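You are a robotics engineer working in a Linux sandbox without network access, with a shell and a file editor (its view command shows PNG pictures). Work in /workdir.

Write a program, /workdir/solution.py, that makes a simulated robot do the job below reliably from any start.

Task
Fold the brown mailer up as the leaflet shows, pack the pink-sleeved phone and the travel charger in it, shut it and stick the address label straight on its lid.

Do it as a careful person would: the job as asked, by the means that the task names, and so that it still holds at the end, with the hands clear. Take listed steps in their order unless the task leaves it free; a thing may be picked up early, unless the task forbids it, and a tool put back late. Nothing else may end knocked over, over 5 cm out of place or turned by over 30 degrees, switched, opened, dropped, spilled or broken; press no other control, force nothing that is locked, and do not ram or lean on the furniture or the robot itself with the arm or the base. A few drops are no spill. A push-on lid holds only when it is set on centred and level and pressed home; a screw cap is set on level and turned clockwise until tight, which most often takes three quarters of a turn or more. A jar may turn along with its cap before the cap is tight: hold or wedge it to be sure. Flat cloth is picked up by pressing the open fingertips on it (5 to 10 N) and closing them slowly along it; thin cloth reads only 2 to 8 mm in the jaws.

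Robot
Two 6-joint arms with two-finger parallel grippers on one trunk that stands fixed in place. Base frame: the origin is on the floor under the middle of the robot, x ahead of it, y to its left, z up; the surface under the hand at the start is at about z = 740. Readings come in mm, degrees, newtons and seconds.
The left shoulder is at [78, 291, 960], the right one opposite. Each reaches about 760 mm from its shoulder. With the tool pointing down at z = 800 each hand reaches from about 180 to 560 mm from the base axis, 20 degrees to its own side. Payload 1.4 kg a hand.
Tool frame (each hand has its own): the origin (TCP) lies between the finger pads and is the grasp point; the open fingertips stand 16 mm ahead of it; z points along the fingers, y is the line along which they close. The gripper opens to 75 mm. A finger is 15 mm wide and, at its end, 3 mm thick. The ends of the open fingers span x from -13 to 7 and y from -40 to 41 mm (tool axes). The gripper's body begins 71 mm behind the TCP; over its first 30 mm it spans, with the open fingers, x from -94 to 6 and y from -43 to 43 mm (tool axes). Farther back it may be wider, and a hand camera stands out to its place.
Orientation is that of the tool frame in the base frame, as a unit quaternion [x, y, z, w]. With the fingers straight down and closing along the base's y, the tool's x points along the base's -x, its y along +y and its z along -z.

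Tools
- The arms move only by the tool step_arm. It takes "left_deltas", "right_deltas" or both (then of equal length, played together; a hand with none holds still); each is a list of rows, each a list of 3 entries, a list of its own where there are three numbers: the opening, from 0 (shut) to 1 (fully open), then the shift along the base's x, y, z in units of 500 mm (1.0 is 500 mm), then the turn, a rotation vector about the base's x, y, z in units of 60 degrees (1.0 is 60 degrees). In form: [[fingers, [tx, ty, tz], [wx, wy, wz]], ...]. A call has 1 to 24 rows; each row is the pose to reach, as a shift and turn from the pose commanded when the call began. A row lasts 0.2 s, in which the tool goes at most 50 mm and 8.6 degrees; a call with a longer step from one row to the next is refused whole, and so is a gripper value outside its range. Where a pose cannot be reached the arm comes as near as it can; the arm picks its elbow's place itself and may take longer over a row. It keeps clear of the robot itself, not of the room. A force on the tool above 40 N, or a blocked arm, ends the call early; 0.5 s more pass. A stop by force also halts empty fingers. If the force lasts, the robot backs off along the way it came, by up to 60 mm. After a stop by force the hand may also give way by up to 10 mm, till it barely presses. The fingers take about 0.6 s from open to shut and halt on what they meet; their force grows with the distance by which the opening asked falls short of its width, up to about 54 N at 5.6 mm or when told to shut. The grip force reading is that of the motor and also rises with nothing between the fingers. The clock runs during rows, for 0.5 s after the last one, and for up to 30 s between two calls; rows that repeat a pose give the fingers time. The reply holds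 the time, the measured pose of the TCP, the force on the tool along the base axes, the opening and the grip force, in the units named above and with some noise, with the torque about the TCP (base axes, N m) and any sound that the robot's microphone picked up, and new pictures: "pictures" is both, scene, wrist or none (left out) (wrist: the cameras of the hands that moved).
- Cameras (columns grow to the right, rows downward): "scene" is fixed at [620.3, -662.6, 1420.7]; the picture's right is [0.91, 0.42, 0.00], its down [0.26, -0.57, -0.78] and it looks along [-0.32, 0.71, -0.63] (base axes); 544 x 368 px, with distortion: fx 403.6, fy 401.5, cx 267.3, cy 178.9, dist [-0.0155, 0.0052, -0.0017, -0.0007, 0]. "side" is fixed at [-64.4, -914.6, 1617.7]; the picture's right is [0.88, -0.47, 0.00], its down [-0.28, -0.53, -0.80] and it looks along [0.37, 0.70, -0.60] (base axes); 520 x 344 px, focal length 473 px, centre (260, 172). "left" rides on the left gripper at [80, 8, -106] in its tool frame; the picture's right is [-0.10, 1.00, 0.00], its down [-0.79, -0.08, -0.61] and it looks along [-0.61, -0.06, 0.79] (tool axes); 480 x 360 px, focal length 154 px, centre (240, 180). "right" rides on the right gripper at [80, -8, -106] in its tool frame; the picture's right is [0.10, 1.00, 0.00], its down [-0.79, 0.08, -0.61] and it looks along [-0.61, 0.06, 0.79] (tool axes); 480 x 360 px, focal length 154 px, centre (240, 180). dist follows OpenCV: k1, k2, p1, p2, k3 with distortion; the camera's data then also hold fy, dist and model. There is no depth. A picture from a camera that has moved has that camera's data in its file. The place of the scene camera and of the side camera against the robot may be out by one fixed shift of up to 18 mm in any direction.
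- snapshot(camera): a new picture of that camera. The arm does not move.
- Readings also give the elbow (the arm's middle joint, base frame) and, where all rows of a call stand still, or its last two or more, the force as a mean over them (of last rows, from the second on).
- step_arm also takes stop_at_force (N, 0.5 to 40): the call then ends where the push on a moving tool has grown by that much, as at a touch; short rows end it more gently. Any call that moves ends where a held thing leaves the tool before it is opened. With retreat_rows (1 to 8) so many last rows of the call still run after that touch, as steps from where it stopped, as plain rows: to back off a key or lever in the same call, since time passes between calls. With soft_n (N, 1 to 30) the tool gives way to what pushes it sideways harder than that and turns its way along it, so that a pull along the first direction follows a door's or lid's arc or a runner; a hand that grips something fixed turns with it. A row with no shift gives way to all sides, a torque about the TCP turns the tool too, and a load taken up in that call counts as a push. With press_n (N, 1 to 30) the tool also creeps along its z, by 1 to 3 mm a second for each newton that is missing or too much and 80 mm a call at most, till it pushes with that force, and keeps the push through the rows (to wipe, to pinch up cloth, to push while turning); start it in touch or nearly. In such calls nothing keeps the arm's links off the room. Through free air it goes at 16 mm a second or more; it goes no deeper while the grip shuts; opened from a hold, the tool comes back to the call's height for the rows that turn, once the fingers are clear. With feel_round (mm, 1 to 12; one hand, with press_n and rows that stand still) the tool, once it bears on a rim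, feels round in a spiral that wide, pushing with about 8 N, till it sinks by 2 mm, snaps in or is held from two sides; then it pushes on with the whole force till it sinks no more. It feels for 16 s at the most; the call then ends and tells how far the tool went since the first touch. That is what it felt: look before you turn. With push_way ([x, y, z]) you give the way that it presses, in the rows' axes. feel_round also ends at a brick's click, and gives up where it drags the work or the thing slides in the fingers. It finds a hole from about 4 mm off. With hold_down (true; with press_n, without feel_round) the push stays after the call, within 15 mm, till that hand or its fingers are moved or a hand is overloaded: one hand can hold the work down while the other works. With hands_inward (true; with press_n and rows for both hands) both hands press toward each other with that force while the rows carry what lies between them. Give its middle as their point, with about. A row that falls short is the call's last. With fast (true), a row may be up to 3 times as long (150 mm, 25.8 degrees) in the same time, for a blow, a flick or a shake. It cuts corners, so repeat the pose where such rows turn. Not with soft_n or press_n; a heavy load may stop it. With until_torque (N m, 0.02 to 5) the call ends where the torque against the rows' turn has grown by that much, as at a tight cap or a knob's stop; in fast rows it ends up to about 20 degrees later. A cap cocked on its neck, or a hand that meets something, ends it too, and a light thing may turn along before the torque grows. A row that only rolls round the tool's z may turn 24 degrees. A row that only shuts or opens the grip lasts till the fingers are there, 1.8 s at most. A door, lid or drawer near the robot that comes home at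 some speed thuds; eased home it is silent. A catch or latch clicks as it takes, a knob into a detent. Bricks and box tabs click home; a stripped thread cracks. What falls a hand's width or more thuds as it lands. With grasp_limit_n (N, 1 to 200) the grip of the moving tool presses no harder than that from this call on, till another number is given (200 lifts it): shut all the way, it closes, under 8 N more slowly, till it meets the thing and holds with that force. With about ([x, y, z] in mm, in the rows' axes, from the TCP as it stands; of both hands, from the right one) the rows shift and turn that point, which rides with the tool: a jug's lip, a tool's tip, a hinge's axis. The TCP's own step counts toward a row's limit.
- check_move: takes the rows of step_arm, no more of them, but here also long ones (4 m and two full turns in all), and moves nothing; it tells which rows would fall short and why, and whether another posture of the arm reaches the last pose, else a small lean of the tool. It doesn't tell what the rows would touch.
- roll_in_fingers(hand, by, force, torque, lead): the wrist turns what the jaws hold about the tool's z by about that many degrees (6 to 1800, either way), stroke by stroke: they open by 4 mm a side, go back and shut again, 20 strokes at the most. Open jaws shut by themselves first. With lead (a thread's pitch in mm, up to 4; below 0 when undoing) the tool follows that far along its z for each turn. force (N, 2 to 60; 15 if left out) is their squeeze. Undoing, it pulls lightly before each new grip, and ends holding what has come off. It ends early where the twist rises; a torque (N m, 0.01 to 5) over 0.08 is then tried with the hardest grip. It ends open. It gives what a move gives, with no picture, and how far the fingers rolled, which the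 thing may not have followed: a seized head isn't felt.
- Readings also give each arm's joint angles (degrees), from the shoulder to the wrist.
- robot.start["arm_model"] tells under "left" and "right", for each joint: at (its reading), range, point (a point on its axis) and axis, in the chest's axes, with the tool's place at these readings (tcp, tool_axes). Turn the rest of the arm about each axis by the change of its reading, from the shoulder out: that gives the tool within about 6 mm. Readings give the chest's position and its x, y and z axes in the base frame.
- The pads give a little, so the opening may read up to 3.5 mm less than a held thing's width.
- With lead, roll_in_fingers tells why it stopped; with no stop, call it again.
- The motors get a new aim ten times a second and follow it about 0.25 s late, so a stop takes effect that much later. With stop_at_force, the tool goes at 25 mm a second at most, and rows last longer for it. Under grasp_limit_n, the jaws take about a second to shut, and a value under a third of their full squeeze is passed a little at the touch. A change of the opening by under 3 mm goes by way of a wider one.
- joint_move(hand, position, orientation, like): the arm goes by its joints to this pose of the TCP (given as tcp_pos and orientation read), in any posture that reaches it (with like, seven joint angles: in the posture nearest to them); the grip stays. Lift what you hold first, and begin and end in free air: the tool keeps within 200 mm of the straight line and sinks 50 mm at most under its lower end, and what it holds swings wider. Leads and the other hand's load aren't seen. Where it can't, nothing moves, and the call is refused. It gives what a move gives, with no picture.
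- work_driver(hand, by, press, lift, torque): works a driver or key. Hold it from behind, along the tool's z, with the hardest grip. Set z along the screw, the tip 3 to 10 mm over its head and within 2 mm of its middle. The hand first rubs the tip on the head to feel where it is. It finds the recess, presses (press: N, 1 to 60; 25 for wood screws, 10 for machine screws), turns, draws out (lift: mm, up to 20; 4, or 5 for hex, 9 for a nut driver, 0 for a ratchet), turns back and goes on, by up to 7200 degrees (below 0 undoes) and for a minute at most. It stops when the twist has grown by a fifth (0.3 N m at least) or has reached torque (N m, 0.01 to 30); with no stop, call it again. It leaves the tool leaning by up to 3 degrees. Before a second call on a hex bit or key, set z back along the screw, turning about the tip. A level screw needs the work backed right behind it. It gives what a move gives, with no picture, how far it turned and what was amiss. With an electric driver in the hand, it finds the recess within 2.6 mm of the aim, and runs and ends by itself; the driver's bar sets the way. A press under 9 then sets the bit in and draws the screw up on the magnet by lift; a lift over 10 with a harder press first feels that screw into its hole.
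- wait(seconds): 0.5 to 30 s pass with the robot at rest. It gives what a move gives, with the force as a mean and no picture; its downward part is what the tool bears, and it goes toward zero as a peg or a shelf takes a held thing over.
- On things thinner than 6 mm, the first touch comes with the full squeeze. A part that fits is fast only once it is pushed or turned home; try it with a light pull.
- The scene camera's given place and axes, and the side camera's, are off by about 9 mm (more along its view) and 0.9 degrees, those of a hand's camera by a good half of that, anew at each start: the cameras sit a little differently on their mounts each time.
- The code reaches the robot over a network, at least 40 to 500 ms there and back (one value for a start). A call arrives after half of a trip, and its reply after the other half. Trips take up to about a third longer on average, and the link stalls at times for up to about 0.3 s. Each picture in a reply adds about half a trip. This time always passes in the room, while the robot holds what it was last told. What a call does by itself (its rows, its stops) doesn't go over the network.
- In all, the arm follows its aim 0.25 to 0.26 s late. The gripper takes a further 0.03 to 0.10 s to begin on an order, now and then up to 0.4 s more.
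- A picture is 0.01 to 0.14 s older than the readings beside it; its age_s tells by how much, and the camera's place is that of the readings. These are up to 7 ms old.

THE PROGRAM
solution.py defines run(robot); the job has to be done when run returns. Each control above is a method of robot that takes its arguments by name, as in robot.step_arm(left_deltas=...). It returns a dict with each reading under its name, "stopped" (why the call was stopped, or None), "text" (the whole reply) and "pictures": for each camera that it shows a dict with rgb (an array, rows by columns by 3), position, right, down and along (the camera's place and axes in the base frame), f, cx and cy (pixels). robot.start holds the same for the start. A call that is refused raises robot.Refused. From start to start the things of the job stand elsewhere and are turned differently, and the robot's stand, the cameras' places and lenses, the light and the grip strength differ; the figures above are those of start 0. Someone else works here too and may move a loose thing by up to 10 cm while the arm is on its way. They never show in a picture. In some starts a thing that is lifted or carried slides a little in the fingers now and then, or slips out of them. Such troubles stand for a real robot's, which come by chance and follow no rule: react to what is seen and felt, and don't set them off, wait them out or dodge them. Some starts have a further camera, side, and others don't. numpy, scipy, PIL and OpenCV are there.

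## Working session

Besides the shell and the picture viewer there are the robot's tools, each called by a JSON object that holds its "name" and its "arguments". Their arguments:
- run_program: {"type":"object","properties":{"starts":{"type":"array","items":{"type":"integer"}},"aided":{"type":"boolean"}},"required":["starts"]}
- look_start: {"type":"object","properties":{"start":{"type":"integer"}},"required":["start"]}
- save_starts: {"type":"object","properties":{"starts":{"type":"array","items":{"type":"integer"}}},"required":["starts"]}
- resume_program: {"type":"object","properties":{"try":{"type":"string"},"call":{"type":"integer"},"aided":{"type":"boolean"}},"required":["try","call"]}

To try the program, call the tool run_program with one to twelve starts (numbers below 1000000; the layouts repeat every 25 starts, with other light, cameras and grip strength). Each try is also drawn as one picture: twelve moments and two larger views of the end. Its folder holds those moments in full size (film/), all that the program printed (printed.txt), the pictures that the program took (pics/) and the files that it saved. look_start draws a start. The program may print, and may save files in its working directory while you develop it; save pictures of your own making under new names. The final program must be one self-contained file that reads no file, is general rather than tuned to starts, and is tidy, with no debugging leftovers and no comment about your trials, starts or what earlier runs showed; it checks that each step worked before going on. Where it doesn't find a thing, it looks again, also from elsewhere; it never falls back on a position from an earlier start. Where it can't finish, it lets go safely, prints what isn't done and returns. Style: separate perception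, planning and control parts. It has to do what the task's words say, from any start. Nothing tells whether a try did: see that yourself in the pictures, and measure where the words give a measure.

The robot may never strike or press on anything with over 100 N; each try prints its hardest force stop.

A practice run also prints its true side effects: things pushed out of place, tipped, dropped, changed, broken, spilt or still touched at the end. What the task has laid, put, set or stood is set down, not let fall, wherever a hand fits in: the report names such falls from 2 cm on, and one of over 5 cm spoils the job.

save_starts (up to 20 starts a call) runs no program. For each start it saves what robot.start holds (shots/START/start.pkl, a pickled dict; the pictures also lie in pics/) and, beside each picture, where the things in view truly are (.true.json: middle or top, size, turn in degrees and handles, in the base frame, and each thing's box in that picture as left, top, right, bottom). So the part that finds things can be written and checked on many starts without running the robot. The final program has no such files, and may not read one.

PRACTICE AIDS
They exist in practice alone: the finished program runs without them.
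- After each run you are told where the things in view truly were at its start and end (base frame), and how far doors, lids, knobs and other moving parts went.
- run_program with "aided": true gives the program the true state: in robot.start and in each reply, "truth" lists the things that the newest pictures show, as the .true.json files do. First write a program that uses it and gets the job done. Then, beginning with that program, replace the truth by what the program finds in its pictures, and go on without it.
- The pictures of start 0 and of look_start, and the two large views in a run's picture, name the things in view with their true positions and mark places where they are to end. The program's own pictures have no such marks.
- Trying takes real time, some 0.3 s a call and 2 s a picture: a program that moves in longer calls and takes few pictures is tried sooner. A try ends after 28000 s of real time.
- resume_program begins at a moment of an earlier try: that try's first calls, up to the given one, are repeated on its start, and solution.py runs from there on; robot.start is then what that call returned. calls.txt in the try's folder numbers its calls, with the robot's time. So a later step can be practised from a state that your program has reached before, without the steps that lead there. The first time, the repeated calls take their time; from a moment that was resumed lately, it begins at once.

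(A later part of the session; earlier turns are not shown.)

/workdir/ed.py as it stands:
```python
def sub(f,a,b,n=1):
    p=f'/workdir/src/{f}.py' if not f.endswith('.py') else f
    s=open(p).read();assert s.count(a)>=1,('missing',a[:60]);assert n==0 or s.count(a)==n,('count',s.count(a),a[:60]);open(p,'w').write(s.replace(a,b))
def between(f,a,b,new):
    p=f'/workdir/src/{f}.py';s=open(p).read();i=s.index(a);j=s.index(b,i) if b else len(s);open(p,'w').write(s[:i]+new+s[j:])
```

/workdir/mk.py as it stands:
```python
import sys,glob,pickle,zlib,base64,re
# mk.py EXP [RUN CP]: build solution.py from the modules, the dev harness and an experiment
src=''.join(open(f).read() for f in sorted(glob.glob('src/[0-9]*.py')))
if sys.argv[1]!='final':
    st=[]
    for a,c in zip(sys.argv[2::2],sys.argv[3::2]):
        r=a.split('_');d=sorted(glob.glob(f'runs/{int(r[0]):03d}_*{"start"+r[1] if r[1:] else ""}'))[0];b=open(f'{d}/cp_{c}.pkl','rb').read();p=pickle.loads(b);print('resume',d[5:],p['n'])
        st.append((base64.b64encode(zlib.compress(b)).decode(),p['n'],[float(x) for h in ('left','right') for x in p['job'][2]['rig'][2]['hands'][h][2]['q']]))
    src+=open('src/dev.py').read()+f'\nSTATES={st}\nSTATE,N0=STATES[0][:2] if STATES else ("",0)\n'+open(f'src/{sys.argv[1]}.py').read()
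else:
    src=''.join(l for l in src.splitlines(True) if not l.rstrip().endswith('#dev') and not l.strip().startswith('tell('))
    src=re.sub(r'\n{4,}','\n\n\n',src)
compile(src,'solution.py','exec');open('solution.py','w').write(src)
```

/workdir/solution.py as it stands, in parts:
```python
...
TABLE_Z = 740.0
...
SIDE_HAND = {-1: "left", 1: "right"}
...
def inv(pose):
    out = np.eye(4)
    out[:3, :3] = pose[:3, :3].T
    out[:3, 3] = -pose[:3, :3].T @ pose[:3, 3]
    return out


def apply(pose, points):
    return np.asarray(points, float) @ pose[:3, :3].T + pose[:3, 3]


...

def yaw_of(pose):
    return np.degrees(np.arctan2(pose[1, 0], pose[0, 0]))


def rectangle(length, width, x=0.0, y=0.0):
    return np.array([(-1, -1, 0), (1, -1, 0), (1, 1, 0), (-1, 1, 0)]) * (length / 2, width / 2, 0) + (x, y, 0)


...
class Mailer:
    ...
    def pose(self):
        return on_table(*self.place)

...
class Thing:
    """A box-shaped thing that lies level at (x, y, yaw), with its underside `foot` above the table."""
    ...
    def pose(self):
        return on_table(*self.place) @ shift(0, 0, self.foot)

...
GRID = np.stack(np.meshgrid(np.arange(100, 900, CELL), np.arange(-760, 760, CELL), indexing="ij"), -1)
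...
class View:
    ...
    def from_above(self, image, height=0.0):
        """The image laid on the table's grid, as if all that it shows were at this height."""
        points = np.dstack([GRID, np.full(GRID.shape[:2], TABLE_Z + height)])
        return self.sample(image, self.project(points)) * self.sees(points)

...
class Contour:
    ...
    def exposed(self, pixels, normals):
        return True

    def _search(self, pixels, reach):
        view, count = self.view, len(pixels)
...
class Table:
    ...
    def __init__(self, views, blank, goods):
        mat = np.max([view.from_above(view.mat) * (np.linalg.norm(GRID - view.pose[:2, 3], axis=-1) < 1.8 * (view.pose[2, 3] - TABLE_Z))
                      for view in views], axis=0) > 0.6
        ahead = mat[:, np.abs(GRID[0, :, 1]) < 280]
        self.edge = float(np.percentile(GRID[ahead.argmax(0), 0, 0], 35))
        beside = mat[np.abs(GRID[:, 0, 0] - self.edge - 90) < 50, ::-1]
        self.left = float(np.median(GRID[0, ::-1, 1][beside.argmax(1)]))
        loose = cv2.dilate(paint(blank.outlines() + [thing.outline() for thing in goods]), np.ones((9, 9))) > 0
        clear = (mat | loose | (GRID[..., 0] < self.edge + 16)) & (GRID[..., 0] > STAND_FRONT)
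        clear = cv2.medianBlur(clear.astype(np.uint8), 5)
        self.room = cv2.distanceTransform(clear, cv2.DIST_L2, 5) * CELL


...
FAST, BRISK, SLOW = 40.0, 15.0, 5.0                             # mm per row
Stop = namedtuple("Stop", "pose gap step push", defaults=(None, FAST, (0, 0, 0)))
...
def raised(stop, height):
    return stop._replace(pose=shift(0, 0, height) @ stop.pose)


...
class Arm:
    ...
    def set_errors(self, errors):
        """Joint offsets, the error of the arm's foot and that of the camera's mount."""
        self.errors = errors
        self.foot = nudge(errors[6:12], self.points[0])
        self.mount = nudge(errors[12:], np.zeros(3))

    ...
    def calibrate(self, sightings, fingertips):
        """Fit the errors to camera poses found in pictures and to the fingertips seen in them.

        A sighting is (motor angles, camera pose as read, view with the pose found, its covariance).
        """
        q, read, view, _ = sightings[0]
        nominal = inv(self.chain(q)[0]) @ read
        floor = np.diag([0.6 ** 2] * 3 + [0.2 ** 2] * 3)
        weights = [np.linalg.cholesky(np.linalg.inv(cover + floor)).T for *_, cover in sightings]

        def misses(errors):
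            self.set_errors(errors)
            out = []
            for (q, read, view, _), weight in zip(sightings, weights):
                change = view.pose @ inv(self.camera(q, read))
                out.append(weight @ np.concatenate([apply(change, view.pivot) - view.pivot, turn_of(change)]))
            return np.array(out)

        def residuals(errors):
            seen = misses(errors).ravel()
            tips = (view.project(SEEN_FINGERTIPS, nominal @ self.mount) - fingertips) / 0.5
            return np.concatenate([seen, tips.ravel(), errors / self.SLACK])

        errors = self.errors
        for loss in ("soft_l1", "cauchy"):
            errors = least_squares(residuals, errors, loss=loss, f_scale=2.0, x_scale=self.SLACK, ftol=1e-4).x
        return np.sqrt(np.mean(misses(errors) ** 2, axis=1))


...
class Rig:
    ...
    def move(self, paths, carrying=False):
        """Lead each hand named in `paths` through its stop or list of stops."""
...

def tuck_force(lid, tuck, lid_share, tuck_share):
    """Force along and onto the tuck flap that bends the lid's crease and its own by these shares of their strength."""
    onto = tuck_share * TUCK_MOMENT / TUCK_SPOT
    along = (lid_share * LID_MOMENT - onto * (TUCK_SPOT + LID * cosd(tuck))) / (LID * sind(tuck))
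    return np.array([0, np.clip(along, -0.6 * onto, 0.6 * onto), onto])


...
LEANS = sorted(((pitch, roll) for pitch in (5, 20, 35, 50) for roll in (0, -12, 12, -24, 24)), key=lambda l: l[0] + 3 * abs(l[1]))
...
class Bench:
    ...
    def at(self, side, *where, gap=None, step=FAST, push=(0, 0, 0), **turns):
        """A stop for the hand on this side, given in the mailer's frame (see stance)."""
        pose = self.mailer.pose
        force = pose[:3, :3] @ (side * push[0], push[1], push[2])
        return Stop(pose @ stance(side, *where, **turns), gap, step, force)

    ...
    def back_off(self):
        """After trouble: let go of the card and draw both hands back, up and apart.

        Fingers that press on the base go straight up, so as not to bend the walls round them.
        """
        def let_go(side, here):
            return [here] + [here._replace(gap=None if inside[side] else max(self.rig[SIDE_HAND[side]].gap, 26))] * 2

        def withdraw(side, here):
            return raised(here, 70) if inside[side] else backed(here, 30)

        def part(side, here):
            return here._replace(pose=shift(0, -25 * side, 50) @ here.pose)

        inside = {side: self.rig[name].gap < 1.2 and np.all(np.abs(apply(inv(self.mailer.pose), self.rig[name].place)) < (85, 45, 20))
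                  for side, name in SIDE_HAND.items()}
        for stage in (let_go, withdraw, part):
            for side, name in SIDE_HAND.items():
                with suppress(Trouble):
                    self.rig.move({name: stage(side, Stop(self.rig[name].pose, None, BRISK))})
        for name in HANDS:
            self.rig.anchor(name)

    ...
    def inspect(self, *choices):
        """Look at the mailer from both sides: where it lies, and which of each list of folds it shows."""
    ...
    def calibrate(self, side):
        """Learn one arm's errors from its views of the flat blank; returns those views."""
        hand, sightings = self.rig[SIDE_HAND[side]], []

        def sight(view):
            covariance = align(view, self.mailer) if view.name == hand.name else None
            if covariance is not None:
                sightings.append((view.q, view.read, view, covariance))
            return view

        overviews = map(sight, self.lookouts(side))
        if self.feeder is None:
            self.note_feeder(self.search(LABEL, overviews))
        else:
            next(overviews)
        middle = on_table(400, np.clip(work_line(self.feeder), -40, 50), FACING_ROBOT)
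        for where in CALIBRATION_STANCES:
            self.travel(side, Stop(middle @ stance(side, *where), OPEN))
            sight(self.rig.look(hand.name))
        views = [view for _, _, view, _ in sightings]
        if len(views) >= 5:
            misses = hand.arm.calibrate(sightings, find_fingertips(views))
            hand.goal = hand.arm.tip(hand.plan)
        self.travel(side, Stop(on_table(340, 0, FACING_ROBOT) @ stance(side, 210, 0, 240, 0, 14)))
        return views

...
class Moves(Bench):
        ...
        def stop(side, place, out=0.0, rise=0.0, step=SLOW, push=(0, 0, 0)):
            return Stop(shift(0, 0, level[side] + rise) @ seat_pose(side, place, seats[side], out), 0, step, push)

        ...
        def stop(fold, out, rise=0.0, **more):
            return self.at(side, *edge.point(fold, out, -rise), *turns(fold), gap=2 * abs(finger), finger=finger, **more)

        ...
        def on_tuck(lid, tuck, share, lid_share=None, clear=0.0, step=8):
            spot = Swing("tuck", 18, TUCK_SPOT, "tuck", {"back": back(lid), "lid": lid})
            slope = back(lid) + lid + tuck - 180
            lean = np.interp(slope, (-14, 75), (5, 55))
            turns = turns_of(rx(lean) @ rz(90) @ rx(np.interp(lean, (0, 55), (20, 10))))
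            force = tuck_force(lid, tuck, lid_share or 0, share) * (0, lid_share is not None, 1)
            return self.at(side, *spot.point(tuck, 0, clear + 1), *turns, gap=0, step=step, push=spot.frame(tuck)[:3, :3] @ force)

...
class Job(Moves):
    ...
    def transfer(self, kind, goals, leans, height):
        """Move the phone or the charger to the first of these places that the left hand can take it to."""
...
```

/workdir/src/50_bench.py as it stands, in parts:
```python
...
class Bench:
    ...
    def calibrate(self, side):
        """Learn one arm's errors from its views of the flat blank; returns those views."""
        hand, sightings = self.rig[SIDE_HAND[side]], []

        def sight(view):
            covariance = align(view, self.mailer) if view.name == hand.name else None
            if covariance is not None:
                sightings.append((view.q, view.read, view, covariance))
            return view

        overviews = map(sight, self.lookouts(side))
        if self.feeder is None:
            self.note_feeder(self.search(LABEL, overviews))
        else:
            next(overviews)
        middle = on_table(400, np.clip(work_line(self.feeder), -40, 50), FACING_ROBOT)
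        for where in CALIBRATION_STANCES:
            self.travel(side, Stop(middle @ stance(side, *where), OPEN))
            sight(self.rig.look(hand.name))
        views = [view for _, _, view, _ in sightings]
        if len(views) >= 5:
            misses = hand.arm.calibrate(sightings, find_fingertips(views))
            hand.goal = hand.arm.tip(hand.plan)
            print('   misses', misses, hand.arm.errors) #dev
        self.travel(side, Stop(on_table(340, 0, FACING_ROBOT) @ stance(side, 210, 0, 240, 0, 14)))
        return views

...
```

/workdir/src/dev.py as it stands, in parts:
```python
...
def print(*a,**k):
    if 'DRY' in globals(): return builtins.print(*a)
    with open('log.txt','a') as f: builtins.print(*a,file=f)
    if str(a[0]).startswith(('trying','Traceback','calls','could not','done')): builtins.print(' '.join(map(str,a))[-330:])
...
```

```bash
cd /workdir && cat > /tmp/e.py <<'E'
from ed import *
between('00_head','def yaw_of','def rectangle','')
sub('40_plan','def tuck_force(lid, tuck,','def tuck_force(tuck,')
sub('55_moves','tuck_force(lid, tuck,','tuck_force(tuck,')
sub('30_arm','''        return np.sqrt(np.mean(misses(errors) ** 2, axis=1))
''','''        self.misses = np.sqrt(np.mean(misses(errors) ** 2, axis=1)) #dev
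        self.set_errors(errors)
''')
sub('50_bench','misses = hand.arm.calibrate','hand.arm.calibrate')
sub('50_bench',"'   misses', misses,","'   misses', hand.arm.misses,")
sub('60_job','''            return True
        except Trouble as trouble:
            print(f"could not''','''            return True
        except (Trouble, ValueError) as trouble:
            print(f"could not''')
sub('60_job','''                with suppress(Trouble):
                    self.inspect()''','''                with suppress(Trouble, ValueError):
                    self.inspect()''')
E
python3 /tmp/e.py; python3 mk.py final; awk 'length>130{print FILENAME": "FNR": "$0}' solution.py; grep -h "misses\|label on lid" runs/089_start*/log.txt | cut -c1-70 | awk 'NR%4!=3'
```

```text
solution.py: 613:         mat = np.max([view.from_above(view.mat) * (np.linalg.norm(GRID - view.pose[:2, 3], axis=-1) < 1.8 * (view.pose[2, 3] - TABLE_Z))
solution.py: 1362:         inside = {side: self.rig[name].gap < 1.2 and np.all(np.abs(apply(inv(self.mailer.pose), self.rig[name].place)) < (85, 45, 20))
solution.py: 1525:                 self.rig.move({hand.name: Stop(hand.goal, 0, SLOW, hand.push + (hand.force - hand.push) * (0.4, 0.4, 0)) for hand in lagging})
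solution.py: 1688:         self.travel(side, self.at(side, 124, v + 15, z + 25, *wall_turns, gap=0, step=BRISK), self.at(side, u, v, z, *wall_turns, step=10))
solution.py: 1723:             turns = (90, np.interp(fold, (60, 120), (25, 33)), 0) if wall == "front" else (-30, 45, np.interp(fold, (60, 120), (48, 25)))
solution.py: 1915:         self.rig.move({name: [on_tuck(lid, tuck, 1, 1) for lid, tuck in ((3, 84), (7, 90), (16, 96), (26, 98), (36, 99), (44, 100))]})
solution.py: 1945:         self.rig.move({hand.name: raised(Stop(hand.goal, None, BRISK), max(0, TABLE_Z + height - hand.goal[2, 3]))}, carrying=True)
solution.py: 2004:             self.rig.move({"right": [stop(lane, 34, 8), stop(lane, 34, -1, 3.5, step=4), stop(lane, 24, -1, 3.5, 2), stop(lane, -34, -1, 3.5, 2)]})
solution.py: 2109:         if not self.transfer(kind, [Thing(kind, np.add(place, (0, 0, end))) for place in places[:8] for end in (0, 180)], LEANS, 50):
   misses [3.1 0.5 1.8 0.5 0.6 0.7 0.6 0.7 0.5 0.4] [  0.2  -0.5   0.1
   misses [0.1 0.2 0.5 0.3 0.5 0.5 0.4] [ -0.4  -0.2  -0.3  -2.5  -0.7
   label on lid [27.   2.3 -0.7] 160 1.0
   label on lid [26.3  0.5 -0.5] 160 1.0
   misses [1.1 0.5 1.4 0.6 0.4 0.5 0.4 0.3] [-0.2 -0.1  0.1  0.3  0.3 
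   label on lid [22.2 -3.5 -0.7] 160 1.0
   label on lid [22.  -3.3 -0.8] 160 1.0
   label on lid [22.7 -4.6 -0.2] 158 0.9875
   misses [0.3 0.3 1.2 0.5 0.2 0.8 0.2 0.3] [ -1.    0.3   0.6   4.5  
   label on lid [22.1  1.7  0.8] 160 1.0
   label on lid [22.1  1.7  0.9] 160 1.0
   misses [1.4 0.7 0.8 0.5 0.4 0.8 0.4 0.3] [-0.1  0.8  0.6 -2.6  1.4 
   misses [0.5 0.4 0.4 0.5 0.5 0.5 0.3 0.4] [ 0.7 -0.  -0.1 -1.1  1.8 
   label on lid [18.7  0.4  0.5] 160 1.0
   label on lid [18.4 -1.3  1.2] 159 0.99375
   misses [1.6 0.5 0.8 0.6 0.6 0.5 0.5] [-0.5 -0.3 -0.4  3.   0.   1.9
   misses [0.3 0.4 0.5 0.3 0.5 0.5 0.4 0.3] [ 0.4  0.   0.3  4.5  0.6 
   label on lid [20.9 -0.3 -0.6] 157 0.98125
   label on lid [20.2 -0.  -0.4] 160 1.0
   misses [1.2 0.6 0.6 0.3 0.2 0.3 0.3] [-0.3  0.5  0.2  0.4  1.4  2.2
   label on lid [24.4  9.9 -0.7] 158 0.9875
   label on lid [24.3  9.8 -0.6] 159 0.99375
   label on lid [24.1  8.1 -0.6] 160 1.0
   misses [0.3 0.5 0.5 0.4 0.3 0.2 0.2 0.2] [ -0.9   0.3   0.3   0.1  
   label on lid [21.   0.8 -0.2] 160 1.0
   label on lid [20.9  1.1 -0.1] 160 1.0
   misses [1.7 0.5 0.4 0.4 0.5 0.5 0.3] [ -0.9  -0.4   1.4  -0.9  -1.8
   misses [0.6 0.4 0.6 0.3 0.3 0.5 0.6 0.3] [  0.2   0.3   0.1  -0.7  
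   misses [2.1 0.5 1.1 0.3 0.5 0.5 0.2 0.5] [ -0.   -0.2   0.6   2.3  
   label on lid [24.8  0.5  0.6] 160 1.0
   label on lid [25.   0.7  0.7] 160 1.0
   label on lid [25.4  0.6  0.6] 160 1.0
   misses [0.4 0.4 0.6 0.5 0.5 0.6] [ 0.  -0.2  0.6 -0.1  1.8 -0.   5.
   label on lid [20.4 -0.   0.3] 160 1.0
   label on lid [20.4  0.1  0.4] 160 1.0
   misses [1.4 0.4 1.  0.5 0.4 0.6 0.3 0.3] [-0.  -0.6  1.   3.7  2.5 
   misses [0.3 0.3 0.7 0.4 0.7 0.2 0.4 0.3] [ 0.2  0.4  0.5 -1.9  0.1 
   label on lid [25.7 -3.8 -0.5] 160 1.0
   label on lid [25.5 -4.1 -0.7] 160 1.0
   misses [2.3 0.3 0.9 0.6 0.7 0.7 0.4 0.4] [ 0.3 -0.1  0.5  0.2  1.2 
   misses [0.5 0.4 0.8 0.5 0.6 0.5 0.4 0.4] [-0.8  0.3 -0.2  3.3 -1.8 
   label on lid [19.8 -0.7  0.6] 159 0.99375
   label on lid [20.  -1.1  0.5] 159 0.99375
```

```bash
cd /workdir && cat > /tmp/e.py <<'E'
from ed import *
between('20_see','        mat = np.max([view.from_above(view.mat) *','        ahead = mat','''        def near(view):
            return np.linalg.norm(GRID - view.pose[:2, 3], axis=-1) < 1.8 * (view.pose[2, 3] - TABLE_Z)

        mat = np.max([view.from_above(view.mat) * near(view) for view in views], axis=0) > 0.6
''')
between('50_bench','        inside = {side:','        for stage in','''        def on_base(hand):
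            return hand.gap < 1.2 and np.all(np.abs(apply(inv(self.mailer.pose), hand.place)) < (85, 45, 20))

        inside = {side: on_base(self.rig[name]) for side, name in SIDE_HAND.items()}
''')
sub('55_moves','* (0.4, 0.4, 0)) for hand in lagging})','* (0.4, 0.4, 0))\n                               for hand in lagging})')
sub('55_moves','gap=0, step=BRISK), self.at(side, u, v, z, *wall_turns, step=10))','gap=0, step=BRISK),\n                    self.at(side, u, v, z, *wall_turns, step=10))')
sub('55_moves','''turns = (90, np.interp(fold, (60, 120), (25, 33)), 0) if wall == "front" else (-30, 45, np.interp(fold, (60, 120), (48, 25)))''','''turns = ((90, np.interp(fold, (60, 120), (25, 33)), 0) if wall == "front"
                     else (-30, 45, np.interp(fold, (60, 120), (48, 25))))''')
sub('55_moves','on_tuck(lid, tuck, 1, 1) for lid, tuck in','on_tuck(lid, tuck, 1, 1)\n                              for lid, tuck in')
sub('55_moves','''        self.rig.move({hand.name: raised(Stop(hand.goal, None, BRISK), max(0, TABLE_Z + height - hand.goal[2, 3]))}, carrying=True)
''','''        rise = max(0, TABLE_Z + height - hand.goal[2, 3])
        self.rig.move({hand.name: raised(Stop(hand.goal, None, BRISK), rise)}, carrying=True)
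''')
sub('55_moves','step=4), stop(lane, 24, -1, 3.5, 2), stop','step=4),\n                                     stop(lane, 24, -1, 3.5, 2), stop')
sub('60_job','''        if not self.transfer(kind, [Thing(kind, np.add(place, (0, 0, end))) for place in places[:8] for end in (0, 180)], LEANS, 50):
''','''        goals = [Thing(kind, np.add(place, (0, 0, end))) for place in places[:8] for end in (0, 180)]
        if not self.transfer(kind, goals, LEANS, 50):
''')
E
python3 /tmp/e.py; python3 mk.py final; awk 'length>130' solution.py; cp solution.py sol_090.py; cp -r src src_bak12; python3 t72.py 11 6 24 | cut -c1-200
```

```text
11 left 680 wall 65 p[384. 504. -90.] c[484. 460.  45.] | p[399.  20. 115.] c[399.  20. -65.] m[12 l3 mv 16] 
6 left 528 wall 24 p[ 408.  396. -135.] | p[399.  20. 115.] c[399.  20. -65.] m[13 l3 mv 16] 
24 left 528 wall 26 p[ 424.  352. -135.] c[ 344.  396. -135.] | p[399.  20. 115.] c[399.  20. 115.] m[13 l3 mv 16] 
```

{"name": "run_program", "arguments": {"starts": [111,100,106,107,112,114,115,117,118,119,120,124]}}

```text
start 111: the program ran to its end; ended at 1278 s after 570 calls; force stops 0; side effects: none; picture: runs/090_start111/film.png
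truly, at the start (base frame, mm): brown mailer middle [477.0, 48.0, 741.0], turned -54.0 degrees; pink-sleeved phone middle [429.0, 484.0, 748.0], turned -128.0 degrees; brown mailer inside top [481.0, 50.0, 743.0], turned -54.0 degrees; travel charger middle [437.0, 301.0, 749.0], turned 4.0 degrees; address label middle [438.0, -191.0, 815.0], turned -117.0 degrees; brown mailer front wall middle [409.0, -3.0, 741.0], turned to 0.0 degrees (shut 90.0, open 0.0); brown mailer left front ear middle [339.0, 94.0, 741.0], turned to -0.0 degrees (shut 90.0, open 0.0); brown mailer left inner wall middle [364.0, 202.0, 741.0], turned to 0.0 degrees (shut 90.0, open 0.0); brown mailer left wall top middle [383.0, 176.0, 741.0], turned to 0.0 degrees (shut 90.0, open 0.0); brown mailer right front ear middle [481.0, -99.0, 741.0], turned to -0.0 degrees (shut 90.0, open 0.0); brown mailer left outer wall middle [402.0, 150.0, 741.0], turned to -0.0 degrees (shut 90.0, open 0.0); brown mailer left back ear middle [474.0, 194.0, 741.0], turned to 0.0 degrees (shut 90.0, open 0.0); label feeder middle [476.0, -210.0, 777.0], turned -117.0 degrees; brown mailer left lid wing middle [550.0, 236.0, 741.0], turned to 0.0 degrees (shut 90.0, open 0.0); brown mailer right outer wall middle [553.0, -55.0, 741.0], turned to -0.0 degrees (shut 90.0, open 0.0); brown mailer right wall top middle [572.0, -81.0, 741.0], turned to 0.0 degrees (shut 90.0, open 0.0)
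truly, at the end (base frame, mm): brown mailer middle [398.0, 17.0, 741.0], turned -87.0 degrees; pink-sleeved phone middle [394.0, 18.0, 751.0], turned 92.0 degrees; travel charger middle [394.0, 18.0, 769.0], turned -88.0 degrees; address label middle [400.0, -1.0, 799.0], turned -87.0 degrees; brown mailer right wall top middle [402.0, -79.0, 800.0], turned to 85.0 degrees (shut 90.0, open 0.0); brown mailer left wall top middle [393.0, 112.0, 800.0], turned to 85.1 degrees (shut 90.0, open 0.0); label feeder middle [476.0, -210.0, 777.0], turned -117.0 degrees; brown mailer right front ear middle [370.0, -80.0, 770.0], turned to 89.5 degrees (shut 90.0, open 0.0); brown mailer left outer wall middle [393.0, 115.0, 771.0], turned to 89.5 degrees (shut 90.0, open 0.0); brown mailer right outer wall middle [403.0, -82.0, 771.0], turned to 89.5 degrees (shut 90.0, open 0.0); brown mailer left front ear middle [361.0, 110.0, 770.0], turned to 89.5 degrees (shut 90.0, open 0.0); brown mailer left inner wall middle [393.0, 108.0, 772.0], turned to 94.1 degrees (shut 90.0, open 0.0); brown mailer right inner wall middle [402.0, -75.0, 772.0], turned to 94.3 degrees (shut 90.0, open 0.0); brown mailer right lid wing middle [402.0, -70.0, 776.0], turned to 91.2 degrees (shut 90.0, open 0.0); brown mailer left lid wing middle [394.0, 103.0, 776.0], turned to 91.4 degrees (shut 90.0, open 0.0); brown mailer left back ear middle [424.0, 113.0, 769.0], turned to 89.5 degrees (shut 90.0, open 0.0)
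truly, parts that move: brown mailer front wall turns from 90 (shut) to 0 (open) degrees: 0 at the start, 0 to 160 on the way, 89 at the end; brown mailer left front ear turns from 90 (shut) to 0 (open) degrees: -0 at the start, -74 to 172 on the way, 89.5 at the end; brown mailer left inner wall turns from 90 (shut) to 0 (open) degrees: 0 at the start, 0 to 111.1 on the way, 94.1 at the end; brown mailer left wall top turns from 90 (shut) to 0 (open) degrees: 0 at the start, 0 to 98.4 on the way, 85.1 at the end; brown mailer right front ear turns from 90 (shut) to 0 (open) degrees: -0 at the start, -74 to 172 on the way, 89.5 at the end; brown mailer left outer wall turns from 90 (shut) to 0 (open) degrees: -0 at the start, -0.2 to 90.4 on the way, 89.5 at the end; brown mailer left back ear turns from 90 (shut) to 0 (open) degrees: 0 at the start, -43.3 to 172 on the way, 89.5 at the end; brown mailer left lid wing turns from 90 (shut) to 0 (open) degrees: 0 at the start, -5.4 to 172 on the way, 91.4 at the end
trying again: the finger did not stay on the flap's edge
The mailer is folded, packed, shut and labelled.

start 100: the program ran to its end; ended at 530 s after 379 calls; force stops 0; side effects: none; picture: runs/090_start100/film.png
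truly, at the start (base frame, mm): brown mailer middle [465.0, 80.0, 741.0], turned 96.0 degrees; pink-sleeved phone middle [312.0, 358.0, 748.0], turned 101.0 degrees; brown mailer inside top [461.0, 80.0, 743.0], turned 96.0 degrees; travel charger middle [215.0, 243.0, 749.0], turned 48.0 degrees; address label middle [313.0, -327.0, 815.0], turned -85.0 degrees; brown mailer left lid wing middle [308.0, -46.0, 741.0], turned to 0.0 degrees (shut 90.0, open 0.0); brown mailer right back ear middle [369.0, 190.0, 741.0], turned to 0.0 degrees (shut 90.0, open 0.0); brown mailer right lid wing middle [284.0, 170.0, 741.0], turned to 0.0 degrees (shut 90.0, open 0.0); brown mailer tuck flap middle [217.0, 53.0, 741.0], turned to -0.0 degrees (shut 90.0, open 0.0); brown mailer lid middle [297.0, 62.0, 741.0], turned to -0.0 degrees (shut 90.0, open 0.0); brown mailer right wall top middle [448.0, 239.0, 741.0], turned to 0.0 degrees (shut 90.0, open 0.0); brown mailer right outer wall middle [452.0, 207.0, 741.0], turned to -0.0 degrees (shut 90.0, open 0.0); brown mailer right inner wall middle [445.0, 271.0, 741.0], turned to 0.0 degrees (shut 90.0, open 0.0); brown mailer left back ear middle [395.0, -48.0, 741.0], turned to 0.0 degrees (shut 90.0, open 0.0); brown mailer back wall middle [380.0, 71.0, 741.0], turned to -0.0 degrees (shut 90.0, open 0.0); brown mailer right front ear middle [536.0, 209.0, 741.0], turned to -0.0 degrees (shut 90.0, open 0.0)
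truly, at the end (base frame, mm): brown mailer middle [476.0, 56.0, 742.0], turned 87.0 degrees; pink-sleeved phone middle [394.0, 370.0, 749.0], turned -180.0 degrees; brown mailer inside top [472.0, 56.0, 743.0], turned 87.0 degrees; travel charger middle [215.0, 243.0, 749.0], turned 48.0 degrees; address label middle [313.0, -327.0, 815.0], turned -85.0 degrees; brown mailer right back ear middle [397.0, 179.0, 742.0], turned to 0.0 degrees (shut 90.0, open 0.0); brown mailer left back ear middle [386.0, -60.0, 742.0], turned to 0.0 degrees (shut 90.0, open 0.0); brown mailer left inner wall middle [467.0, -136.0, 742.0], turned to 0.0 degrees (shut 90.0, open 0.0); brown mailer right lid wing middle [311.0, 172.0, 742.0], turned to 0.0 degrees (shut 90.0, open 0.0); brown mailer left wall top middle [469.0, -104.0, 742.0], turned to 0.0 degrees (shut 90.0, open 0.0); label feeder middle [356.0, -323.0, 777.0], turned -85.0 degrees; brown mailer left lid wing middle [301.0, -45.0, 742.0], turned to 0.0 degrees (shut 90.0, open 0.0); brown mailer right inner wall middle [485.0, 247.0, 742.0], turned to 0.0 degrees (shut 90.0, open 0.0); brown mailer right wall top middle [483.0, 215.0, 742.0], turned to 0.0 degrees (shut 90.0, open 0.0); brown mailer left outer wall middle [470.0, -72.0, 742.0], turned to 0.0 degrees (shut 90.0, open 0.0); brown mailer right outer wall middle [482.0, 183.0, 742.0], turned to 0.0 degrees (shut 90.0, open 0.0)
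truly, parts that move: brown mailer left lid wing turns from 90 (shut) to 0 (open) degrees: 0 at the start, 0 to 0 on the way, 0 at the end; brown mailer right back ear turns from 90 (shut) to 0 (open) degrees: 0 at the start, 0 to 0 on the way, 0 at the end; brown mailer right lid wing turns from 90 (shut) to 0 (open) degrees: 0 at the start, 0 to 0 on the way, 0 at the end; brown mailer tuck flap turns from 90 (shut) to 0 (open) degrees: -0 at the start, -0 to -0 on the way, -0 at the end; brown mailer lid turns from 90 (shut) to 0 (open) degrees: -0 at the start, -0 to -0 on the way, 0 at the end; brown mailer right wall top turns from 90 (shut) to 0 (open) degrees: 0 at the start, 0 to 0 on the way, 0 at the end; brown mailer right outer wall turns from 90 (shut) to 0 (open) degrees: -0 at the start, -0 to -0 on the way, 0 at the end; brown mailer right inner wall turns from 90 (shut) to 0 (open) degrees: 0 at the start, 0 to 0 on the way, 0 at the end
trying again: the hands reach no two opposite corners of the blank
trying again: the hands reach no two opposite corners of the blank
trying again: the hands reach no two opposite corners of the blank
trying again: the hands reach no two opposite corners of the blank
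trying again: the hands reach no two opposite corners of the blank
trying again: the hands reach no two opposite corners of the blank
trying again: the hands reach no two opposite corners of the blank
trying again: the hands reach no two opposite corners of the blank
trying again: the hands reach no two opposite corners of the blank
could not fold up the front wall: the mailer does not follow the hands
trying again: the hands reach no two opposite corners of the blank
trying again: the hands reach no two opposite corners of the blank
trying again: the hands reach no two opposite corners of the blank
trying again: the hands reach no two opposite corners of the blank
trying again: the hands reach no two opposite corners of the blank
trying again: the hands reach no two opposite corners of the blank
trying again: the hands reach no two opposite corners of the blank
trying again: the hands reach no two opposite corners of the blank
trying again: the hands reach no two opposite corners of the blank
trying again: the hands reach no two opposite corners of the blank
could not fold up the front wall: the mailer does not follow the hands
Not done: fold up the front wall; fold up the back wall; fold in the ears; fold the side walls; pack the phone and the charger; fold the lid's wings; shut the lid; lay the label on the lid; press the label down.

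start 106: the program ran to its end; ended at 1408 s after 552 calls; force stops 0; side effects: none; picture: runs/090_start106/film.png
truly, at the start (base frame, mm): brown mailer middle [521.0, -64.0, 741.0], turned 38.0 degrees; pink-sleeved phone middle [535.0, 202.0, 748.0], turned 153.0 degrees; brown mailer inside top [518.0, -61.0, 743.0], turned 38.0 degrees; travel charger middle [451.0, 310.0, 749.0], turned 8.0 degrees; address label middle [435.0, -446.0, 815.0], turned -85.0 degrees; brown mailer tuck flap middle [368.0, 134.0, 741.0], turned to -0.0 degrees (shut 90.0, open 0.0); brown mailer left lid wing middle [331.0, 5.0, 741.0], turned to 0.0 degrees (shut 90.0, open 0.0); brown mailer lid middle [417.0, 70.0, 741.0], turned to -0.0 degrees (shut 90.0, open 0.0); brown mailer left inner wall middle [369.0, -181.0, 741.0], turned to 0.0 degrees (shut 90.0, open 0.0); brown mailer left back ear middle [374.0, -70.0, 741.0], turned to 0.0 degrees (shut 90.0, open 0.0); brown mailer left wall top middle [394.0, -162.0, 741.0], turned to 0.0 degrees (shut 90.0, open 0.0); brown mailer left outer wall middle [419.0, -142.0, 741.0], turned to -0.0 degrees (shut 90.0, open 0.0); brown mailer back wall middle [468.0, 4.0, 741.0], turned to -0.0 degrees (shut 90.0, open 0.0); brown mailer right lid wing middle [502.0, 137.0, 741.0], turned to 0.0 degrees (shut 90.0, open 0.0); brown mailer left front ear middle [477.0, -204.0, 741.0], turned to -0.0 degrees (shut 90.0, open 0.0); brown mailer right back ear middle [564.0, 76.0, 741.0], turned to 0.0 degrees (shut 90.0, open 0.0)
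truly, at the end (base frame, mm): brown mailer middle [397.0, 30.0, 741.0], turned -63.0 degrees; pink-sleeved phone middle [396.0, 30.0, 751.0], turned 117.0 degrees; brown mailer inside top [401.0, 32.0, 743.0], turned -63.0 degrees; address label middle [408.0, 11.0, 799.0], turned -63.0 degrees; brown mailer left wall top middle [354.0, 114.0, 800.0], turned to 83.3 degrees (shut 90.0, open 0.0); brown mailer left back ear middle [381.0, 128.0, 769.0], turned to 89.5 degrees (shut 90.0, open 0.0); brown mailer left outer wall middle [352.0, 117.0, 771.0], turned to 89.6 degrees (shut 90.0, open 0.0); brown mailer right front ear middle [412.0, -69.0, 770.0], turned to 89.5 degrees (shut 90.0, open 0.0); brown mailer left inner wall middle [355.0, 111.0, 772.0], turned to 95.9 degrees (shut 90.0, open 0.0); brown mailer left lid wing middle [358.0, 106.0, 776.0], turned to 92.7 degrees (shut 90.0, open 0.0); brown mailer right wall top middle [441.0, -55.0, 800.0], turned to 83.9 degrees (shut 90.0, open 0.0); brown mailer left front ear middle [325.0, 100.0, 770.0], turned to 89.5 degrees (shut 90.0, open 0.0); brown mailer right outer wall middle [442.0, -58.0, 771.0], turned to 89.5 degrees (shut 90.0, open 0.0); brown mailer right lid wing middle [437.0, -47.0, 776.0], turned to 92.0 degrees (shut 90.0, open 0.0); brown mailer right inner wall middle [439.0, -52.0, 772.0], turned to 95.3 degrees (shut 90.0, open 0.0); brown mailer right back ear middle [468.0, -41.0, 769.0], turned to 89.5 degrees (shut 90.0, open 0.0)
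truly, parts that move: brown mailer tuck flap turns from 90 (shut) to 0 (open) degrees: -0 at the start, -0 to 112.3 on the way, 88.5 at the end; brown mailer left lid wing turns from 90 (shut) to 0 (open) degrees: 0 at the start, -4.7 to 172 on the way, 92.7 at the end; brown mailer lid turns from 90 (shut) to 0 (open) degrees: -0 at the start, -1.1 to 93 on the way, 91.1 at the end; brown mailer left inner wall turns from 90 (shut) to 0 (open) degrees: 0 at the start, 0 to 111 on the way, 95.9 at the end; brown mailer left back ear turns from 90 (shut) to 0 (open) degrees: 0 at the start, -47.1 to 172 on the way, 89.5 at the end; brown mailer left wall top turns from 90 (shut) to 0 (open) degrees: 0 at the start, 0 to 98.7 on the way, 83.3 at the end; brown mailer left outer wall turns from 90 (shut) to 0 (open) degrees: -0 at the start, -0.2 to 90.5 on the way, 89.6 at the end; brown mailer back wall turns from 90 (shut) to 0 (open) degrees: -0 at the start, -0 to 153.9 on the way, 91.3 at the end
The mailer is folded, packed, shut and labelled.

start 107: the program ran to its end; ended at 1561 s after 609 calls; force stops 0; side effects: none; picture: runs/090_start107/film.png
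truly, at the start (base frame, mm): brown mailer middle [478.0, 49.0, 741.0], turned 179.0 degrees; pink-sleeved phone middle [341.0, 196.0, 748.0], turned 43.0 degrees; brown mailer inside top [478.0, 45.0, 743.0], turned 179.0 degrees; travel charger middle [361.0, 309.0, 749.0], turned -6.0 degrees; address label middle [249.0, -292.0, 815.0], turned -61.0 degrees; brown mailer right back ear middle [357.0, -34.0, 741.0], turned to 0.0 degrees (shut 90.0, open 0.0); brown mailer right lid wing middle [367.0, -120.0, 741.0], turned to 0.0 degrees (shut 90.0, open 0.0); brown mailer right wall top middle [318.0, 51.0, 741.0], turned to 0.0 degrees (shut 90.0, open 0.0); brown mailer right outer wall middle [350.0, 51.0, 741.0], turned to -0.0 degrees (shut 90.0, open 0.0); brown mailer right inner wall middle [286.0, 52.0, 741.0], turned to 0.0 degrees (shut 90.0, open 0.0); brown mailer back wall middle [477.0, -37.0, 741.0], turned to -0.0 degrees (shut 90.0, open 0.0); label feeder middle [286.0, -271.0, 777.0], turned -61.0 degrees; brown mailer lid middle [476.0, -120.0, 741.0], turned to -0.0 degrees (shut 90.0, open 0.0); brown mailer right front ear middle [359.0, 135.0, 741.0], turned to -0.0 degrees (shut 90.0, open 0.0); brown mailer tuck flap middle [475.0, -201.0, 741.0], turned to -0.0 degrees (shut 90.0, open 0.0); brown mailer front wall middle [479.0, 134.0, 741.0], turned to 0.0 degrees (shut 90.0, open 0.0)
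truly, at the end (base frame, mm): brown mailer middle [412.0, 20.0, 741.0], turned -65.0 degrees; pink-sleeved phone middle [410.0, 21.0, 751.0], turned 114.0 degrees; brown mailer inside top [416.0, 22.0, 743.0], turned -65.0 degrees; travel charger middle [409.0, 21.0, 769.0], turned -65.0 degrees; address label middle [421.0, -1.0, 799.0], turned -66.0 degrees; brown mailer left wall top middle [371.0, 106.0, 800.0], turned to 84.4 degrees (shut 90.0, open 0.0); label feeder middle [286.0, -271.0, 777.0], turned -61.0 degrees; brown mailer left back ear middle [399.0, 119.0, 769.0], turned to 89.5 degrees (shut 90.0, open 0.0); brown mailer left outer wall middle [370.0, 109.0, 771.0], turned to 89.5 degrees (shut 90.0, open 0.0); brown mailer right front ear middle [424.0, -80.0, 770.0], turned to 89.5 degrees (shut 90.0, open 0.0); brown mailer right wall top middle [453.0, -66.0, 800.0], turned to 84.3 degrees (shut 90.0, open 0.0); brown mailer left inner wall middle [373.0, 102.0, 772.0], turned to 94.8 degrees (shut 90.0, open 0.0); brown mailer left lid wing middle [376.0, 98.0, 776.0], turned to 92.9 degrees (shut 90.0, open 0.0); brown mailer left front ear middle [343.0, 92.0, 770.0], turned to 89.5 degrees (shut 90.0, open 0.0); brown mailer right outer wall middle [455.0, -69.0, 771.0], turned to 89.5 degrees (shut 90.0, open 0.0); brown mailer right lid wing middle [450.0, -58.0, 776.0], turned to 92.4 degrees (shut 90.0, open 0.0)
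truly, parts that move: brown mailer right back ear turns from 90 (shut) to 0 (open) degrees: 0 at the start, -41.1 to 172 on the way, 89.5 at the end; brown mailer right lid wing turns from 90 (shut) to 0 (open) degrees: 0 at the start, -0.4 to 172 on the way, 92.4 at the end; brown mailer right wall top turns from 90 (shut) to 0 (open) degrees: 0 at the start, 0 to 98.7 on the way, 84.3 at the end; brown mailer right outer wall turns from 90 (shut) to 0 (open) degrees: -0 at the start, -3.8 to 90.5 on the way, 89.5 at the end; brown mailer right inner wall turns from 90 (shut) to 0 (open) degrees: 0 at the start, 0 to 110.8 on the way, 95 at the end; brown mailer back wall turns from 90 (shut) to 0 (open) degrees: -0 at the start, -0 to 152.3 on the way, 91.3 at the end; brown mailer lid turns from 90 (shut) to 0 (open) degrees: -0 at the start, -0.5 to 92 on the way, 91.1 at the end; brown mailer right front ear turns from 90 (shut) to 0 (open) degrees: -0 at the start, -62.6 to 172 on the way, 89.5 at the end
The mailer is folded, packed, shut and labelled.

start 112: the program ran to its end; ended at 1488 s after 678 calls; force stops 0; side effects: none; picture: runs/090_start112/film.png
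truly, at the start (base frame, mm): brown mailer middle [508.0, -56.0, 741.0], turned 87.0 degrees; pink-sleeved phone middle [363.0, 241.0, 748.0], turned 168.0 degrees; brown mailer inside top [504.0, -56.0, 743.0], turned 87.0 degrees; travel charger middle [424.0, 139.0, 749.0], turned 139.0 degrees; address label middle [352.0, -476.0, 815.0], turned -102.0 degrees; brown mailer left lid wing middle [333.0, -156.0, 741.0], turned to 0.0 degrees (shut 90.0, open 0.0); brown mailer left back ear middle [419.0, -172.0, 741.0], turned to 0.0 degrees (shut 90.0, open 0.0); brown mailer lid middle [339.0, -48.0, 741.0], turned to -0.0 degrees (shut 90.0, open 0.0); brown mailer left wall top middle [501.0, -216.0, 741.0], turned to 0.0 degrees (shut 90.0, open 0.0); brown mailer left inner wall middle [499.0, -247.0, 741.0], turned to 0.0 degrees (shut 90.0, open 0.0); brown mailer left outer wall middle [502.0, -183.0, 741.0], turned to -0.0 degrees (shut 90.0, open 0.0); brown mailer tuck flap middle [259.0, -44.0, 741.0], turned to -0.0 degrees (shut 90.0, open 0.0); brown mailer back wall middle [423.0, -52.0, 741.0], turned to -0.0 degrees (shut 90.0, open 0.0); brown mailer right lid wing middle [343.0, 60.0, 741.0], turned to 0.0 degrees (shut 90.0, open 0.0); brown mailer right back ear middle [430.0, 68.0, 741.0], turned to 0.0 degrees (shut 90.0, open 0.0); label feeder middle [394.0, -485.0, 777.0], turned -102.0 degrees
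truly, at the end (base frame, mm): brown mailer middle [415.0, 21.0, 741.0], turned -88.0 degrees; pink-sleeved phone middle [415.0, 24.0, 751.0], turned 93.0 degrees; brown mailer inside top [419.0, 21.0, 743.0], turned -88.0 degrees; travel charger middle [414.0, 26.0, 769.0], turned 93.0 degrees; address label middle [416.0, -1.0, 799.0], turned -88.0 degrees; brown mailer left wall top middle [410.0, 116.0, 800.0], turned to 84.7 degrees (shut 90.0, open 0.0); brown mailer right wall top middle [419.0, -74.0, 800.0], turned to 84.1 degrees (shut 90.0, open 0.0); brown mailer left front ear middle [378.0, 114.0, 770.0], turned to 89.5 degrees (shut 90.0, open 0.0); brown mailer left outer wall middle [410.0, 119.0, 771.0], turned to 89.5 degrees (shut 90.0, open 0.0); brown mailer right front ear middle [386.0, -76.0, 770.0], turned to 89.5 degrees (shut 90.0, open 0.0); brown mailer right outer wall middle [419.0, -78.0, 771.0], turned to 89.5 degrees (shut 90.0, open 0.0); brown mailer left inner wall middle [411.0, 112.0, 772.0], turned to 94.5 degrees (shut 90.0, open 0.0); brown mailer left lid wing middle [411.0, 107.0, 776.0], turned to 91.7 degrees (shut 90.0, open 0.0); brown mailer right inner wall middle [419.0, -70.0, 772.0], turned to 95.2 degrees (shut 90.0, open 0.0); brown mailer right lid wing middle [419.0, -66.0, 776.0], turned to 91.2 degrees (shut 90.0, open 0.0); brown mailer left back ear middle [441.0, 117.0, 769.0], turned to 89.5 degrees (shut 90.0, open 0.0)
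truly, parts that move: brown mailer left lid wing turns from 90 (shut) to 0 (open) degrees: 0 at the start, -0.1 to 172 on the way, 91.7 at the end; brown mailer left back ear turns from 90 (shut) to 0 (open) degrees: 0 at the start, -35.9 to 172 on the way, 89.5 at the end; brown mailer lid turns from 90 (shut) to 0 (open) degrees: -0 at the start, -1.5 to 92.9 on the way, 91.1 at the end; brown mailer left wall top turns from 90 (shut) to 0 (open) degrees: 0 at the start, 0 to 98.5 on the way, 84.7 at the end; brown mailer left inner wall turns from 90 (shut) to 0 (open) degrees: 0 at the start, -0.2 to 111.2 on the way, 94.5 at the end; brown mailer left outer wall turns from 90 (shut) to 0 (open) degrees: -0 at the start, -0.2 to 90.4 on the way, 89.5 at the end; brown mailer tuck flap turns from 90 (shut) to 0 (open) degrees: -0 at the start, -1.2 to 110 on the way, 88.4 at the end; brown mailer back wall turns from 90 (shut) to 0 (open) degrees: -0 at the start, -0 to 151.2 on the way, 91.3 at the end
trying again: the finger did not stay on the flap's edge
trying again: the finger did not stay on the flap's edge
trying again: the finger did not stay on the flap's edge
trying again: the finger did not stay on the flap's edge
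The mailer is folded, packed, shut and labelled.

start 114: the program ran to its end; ended at 1328 s after 524 calls; force stops 0; side effects: none; picture: runs/090_start114/film.png
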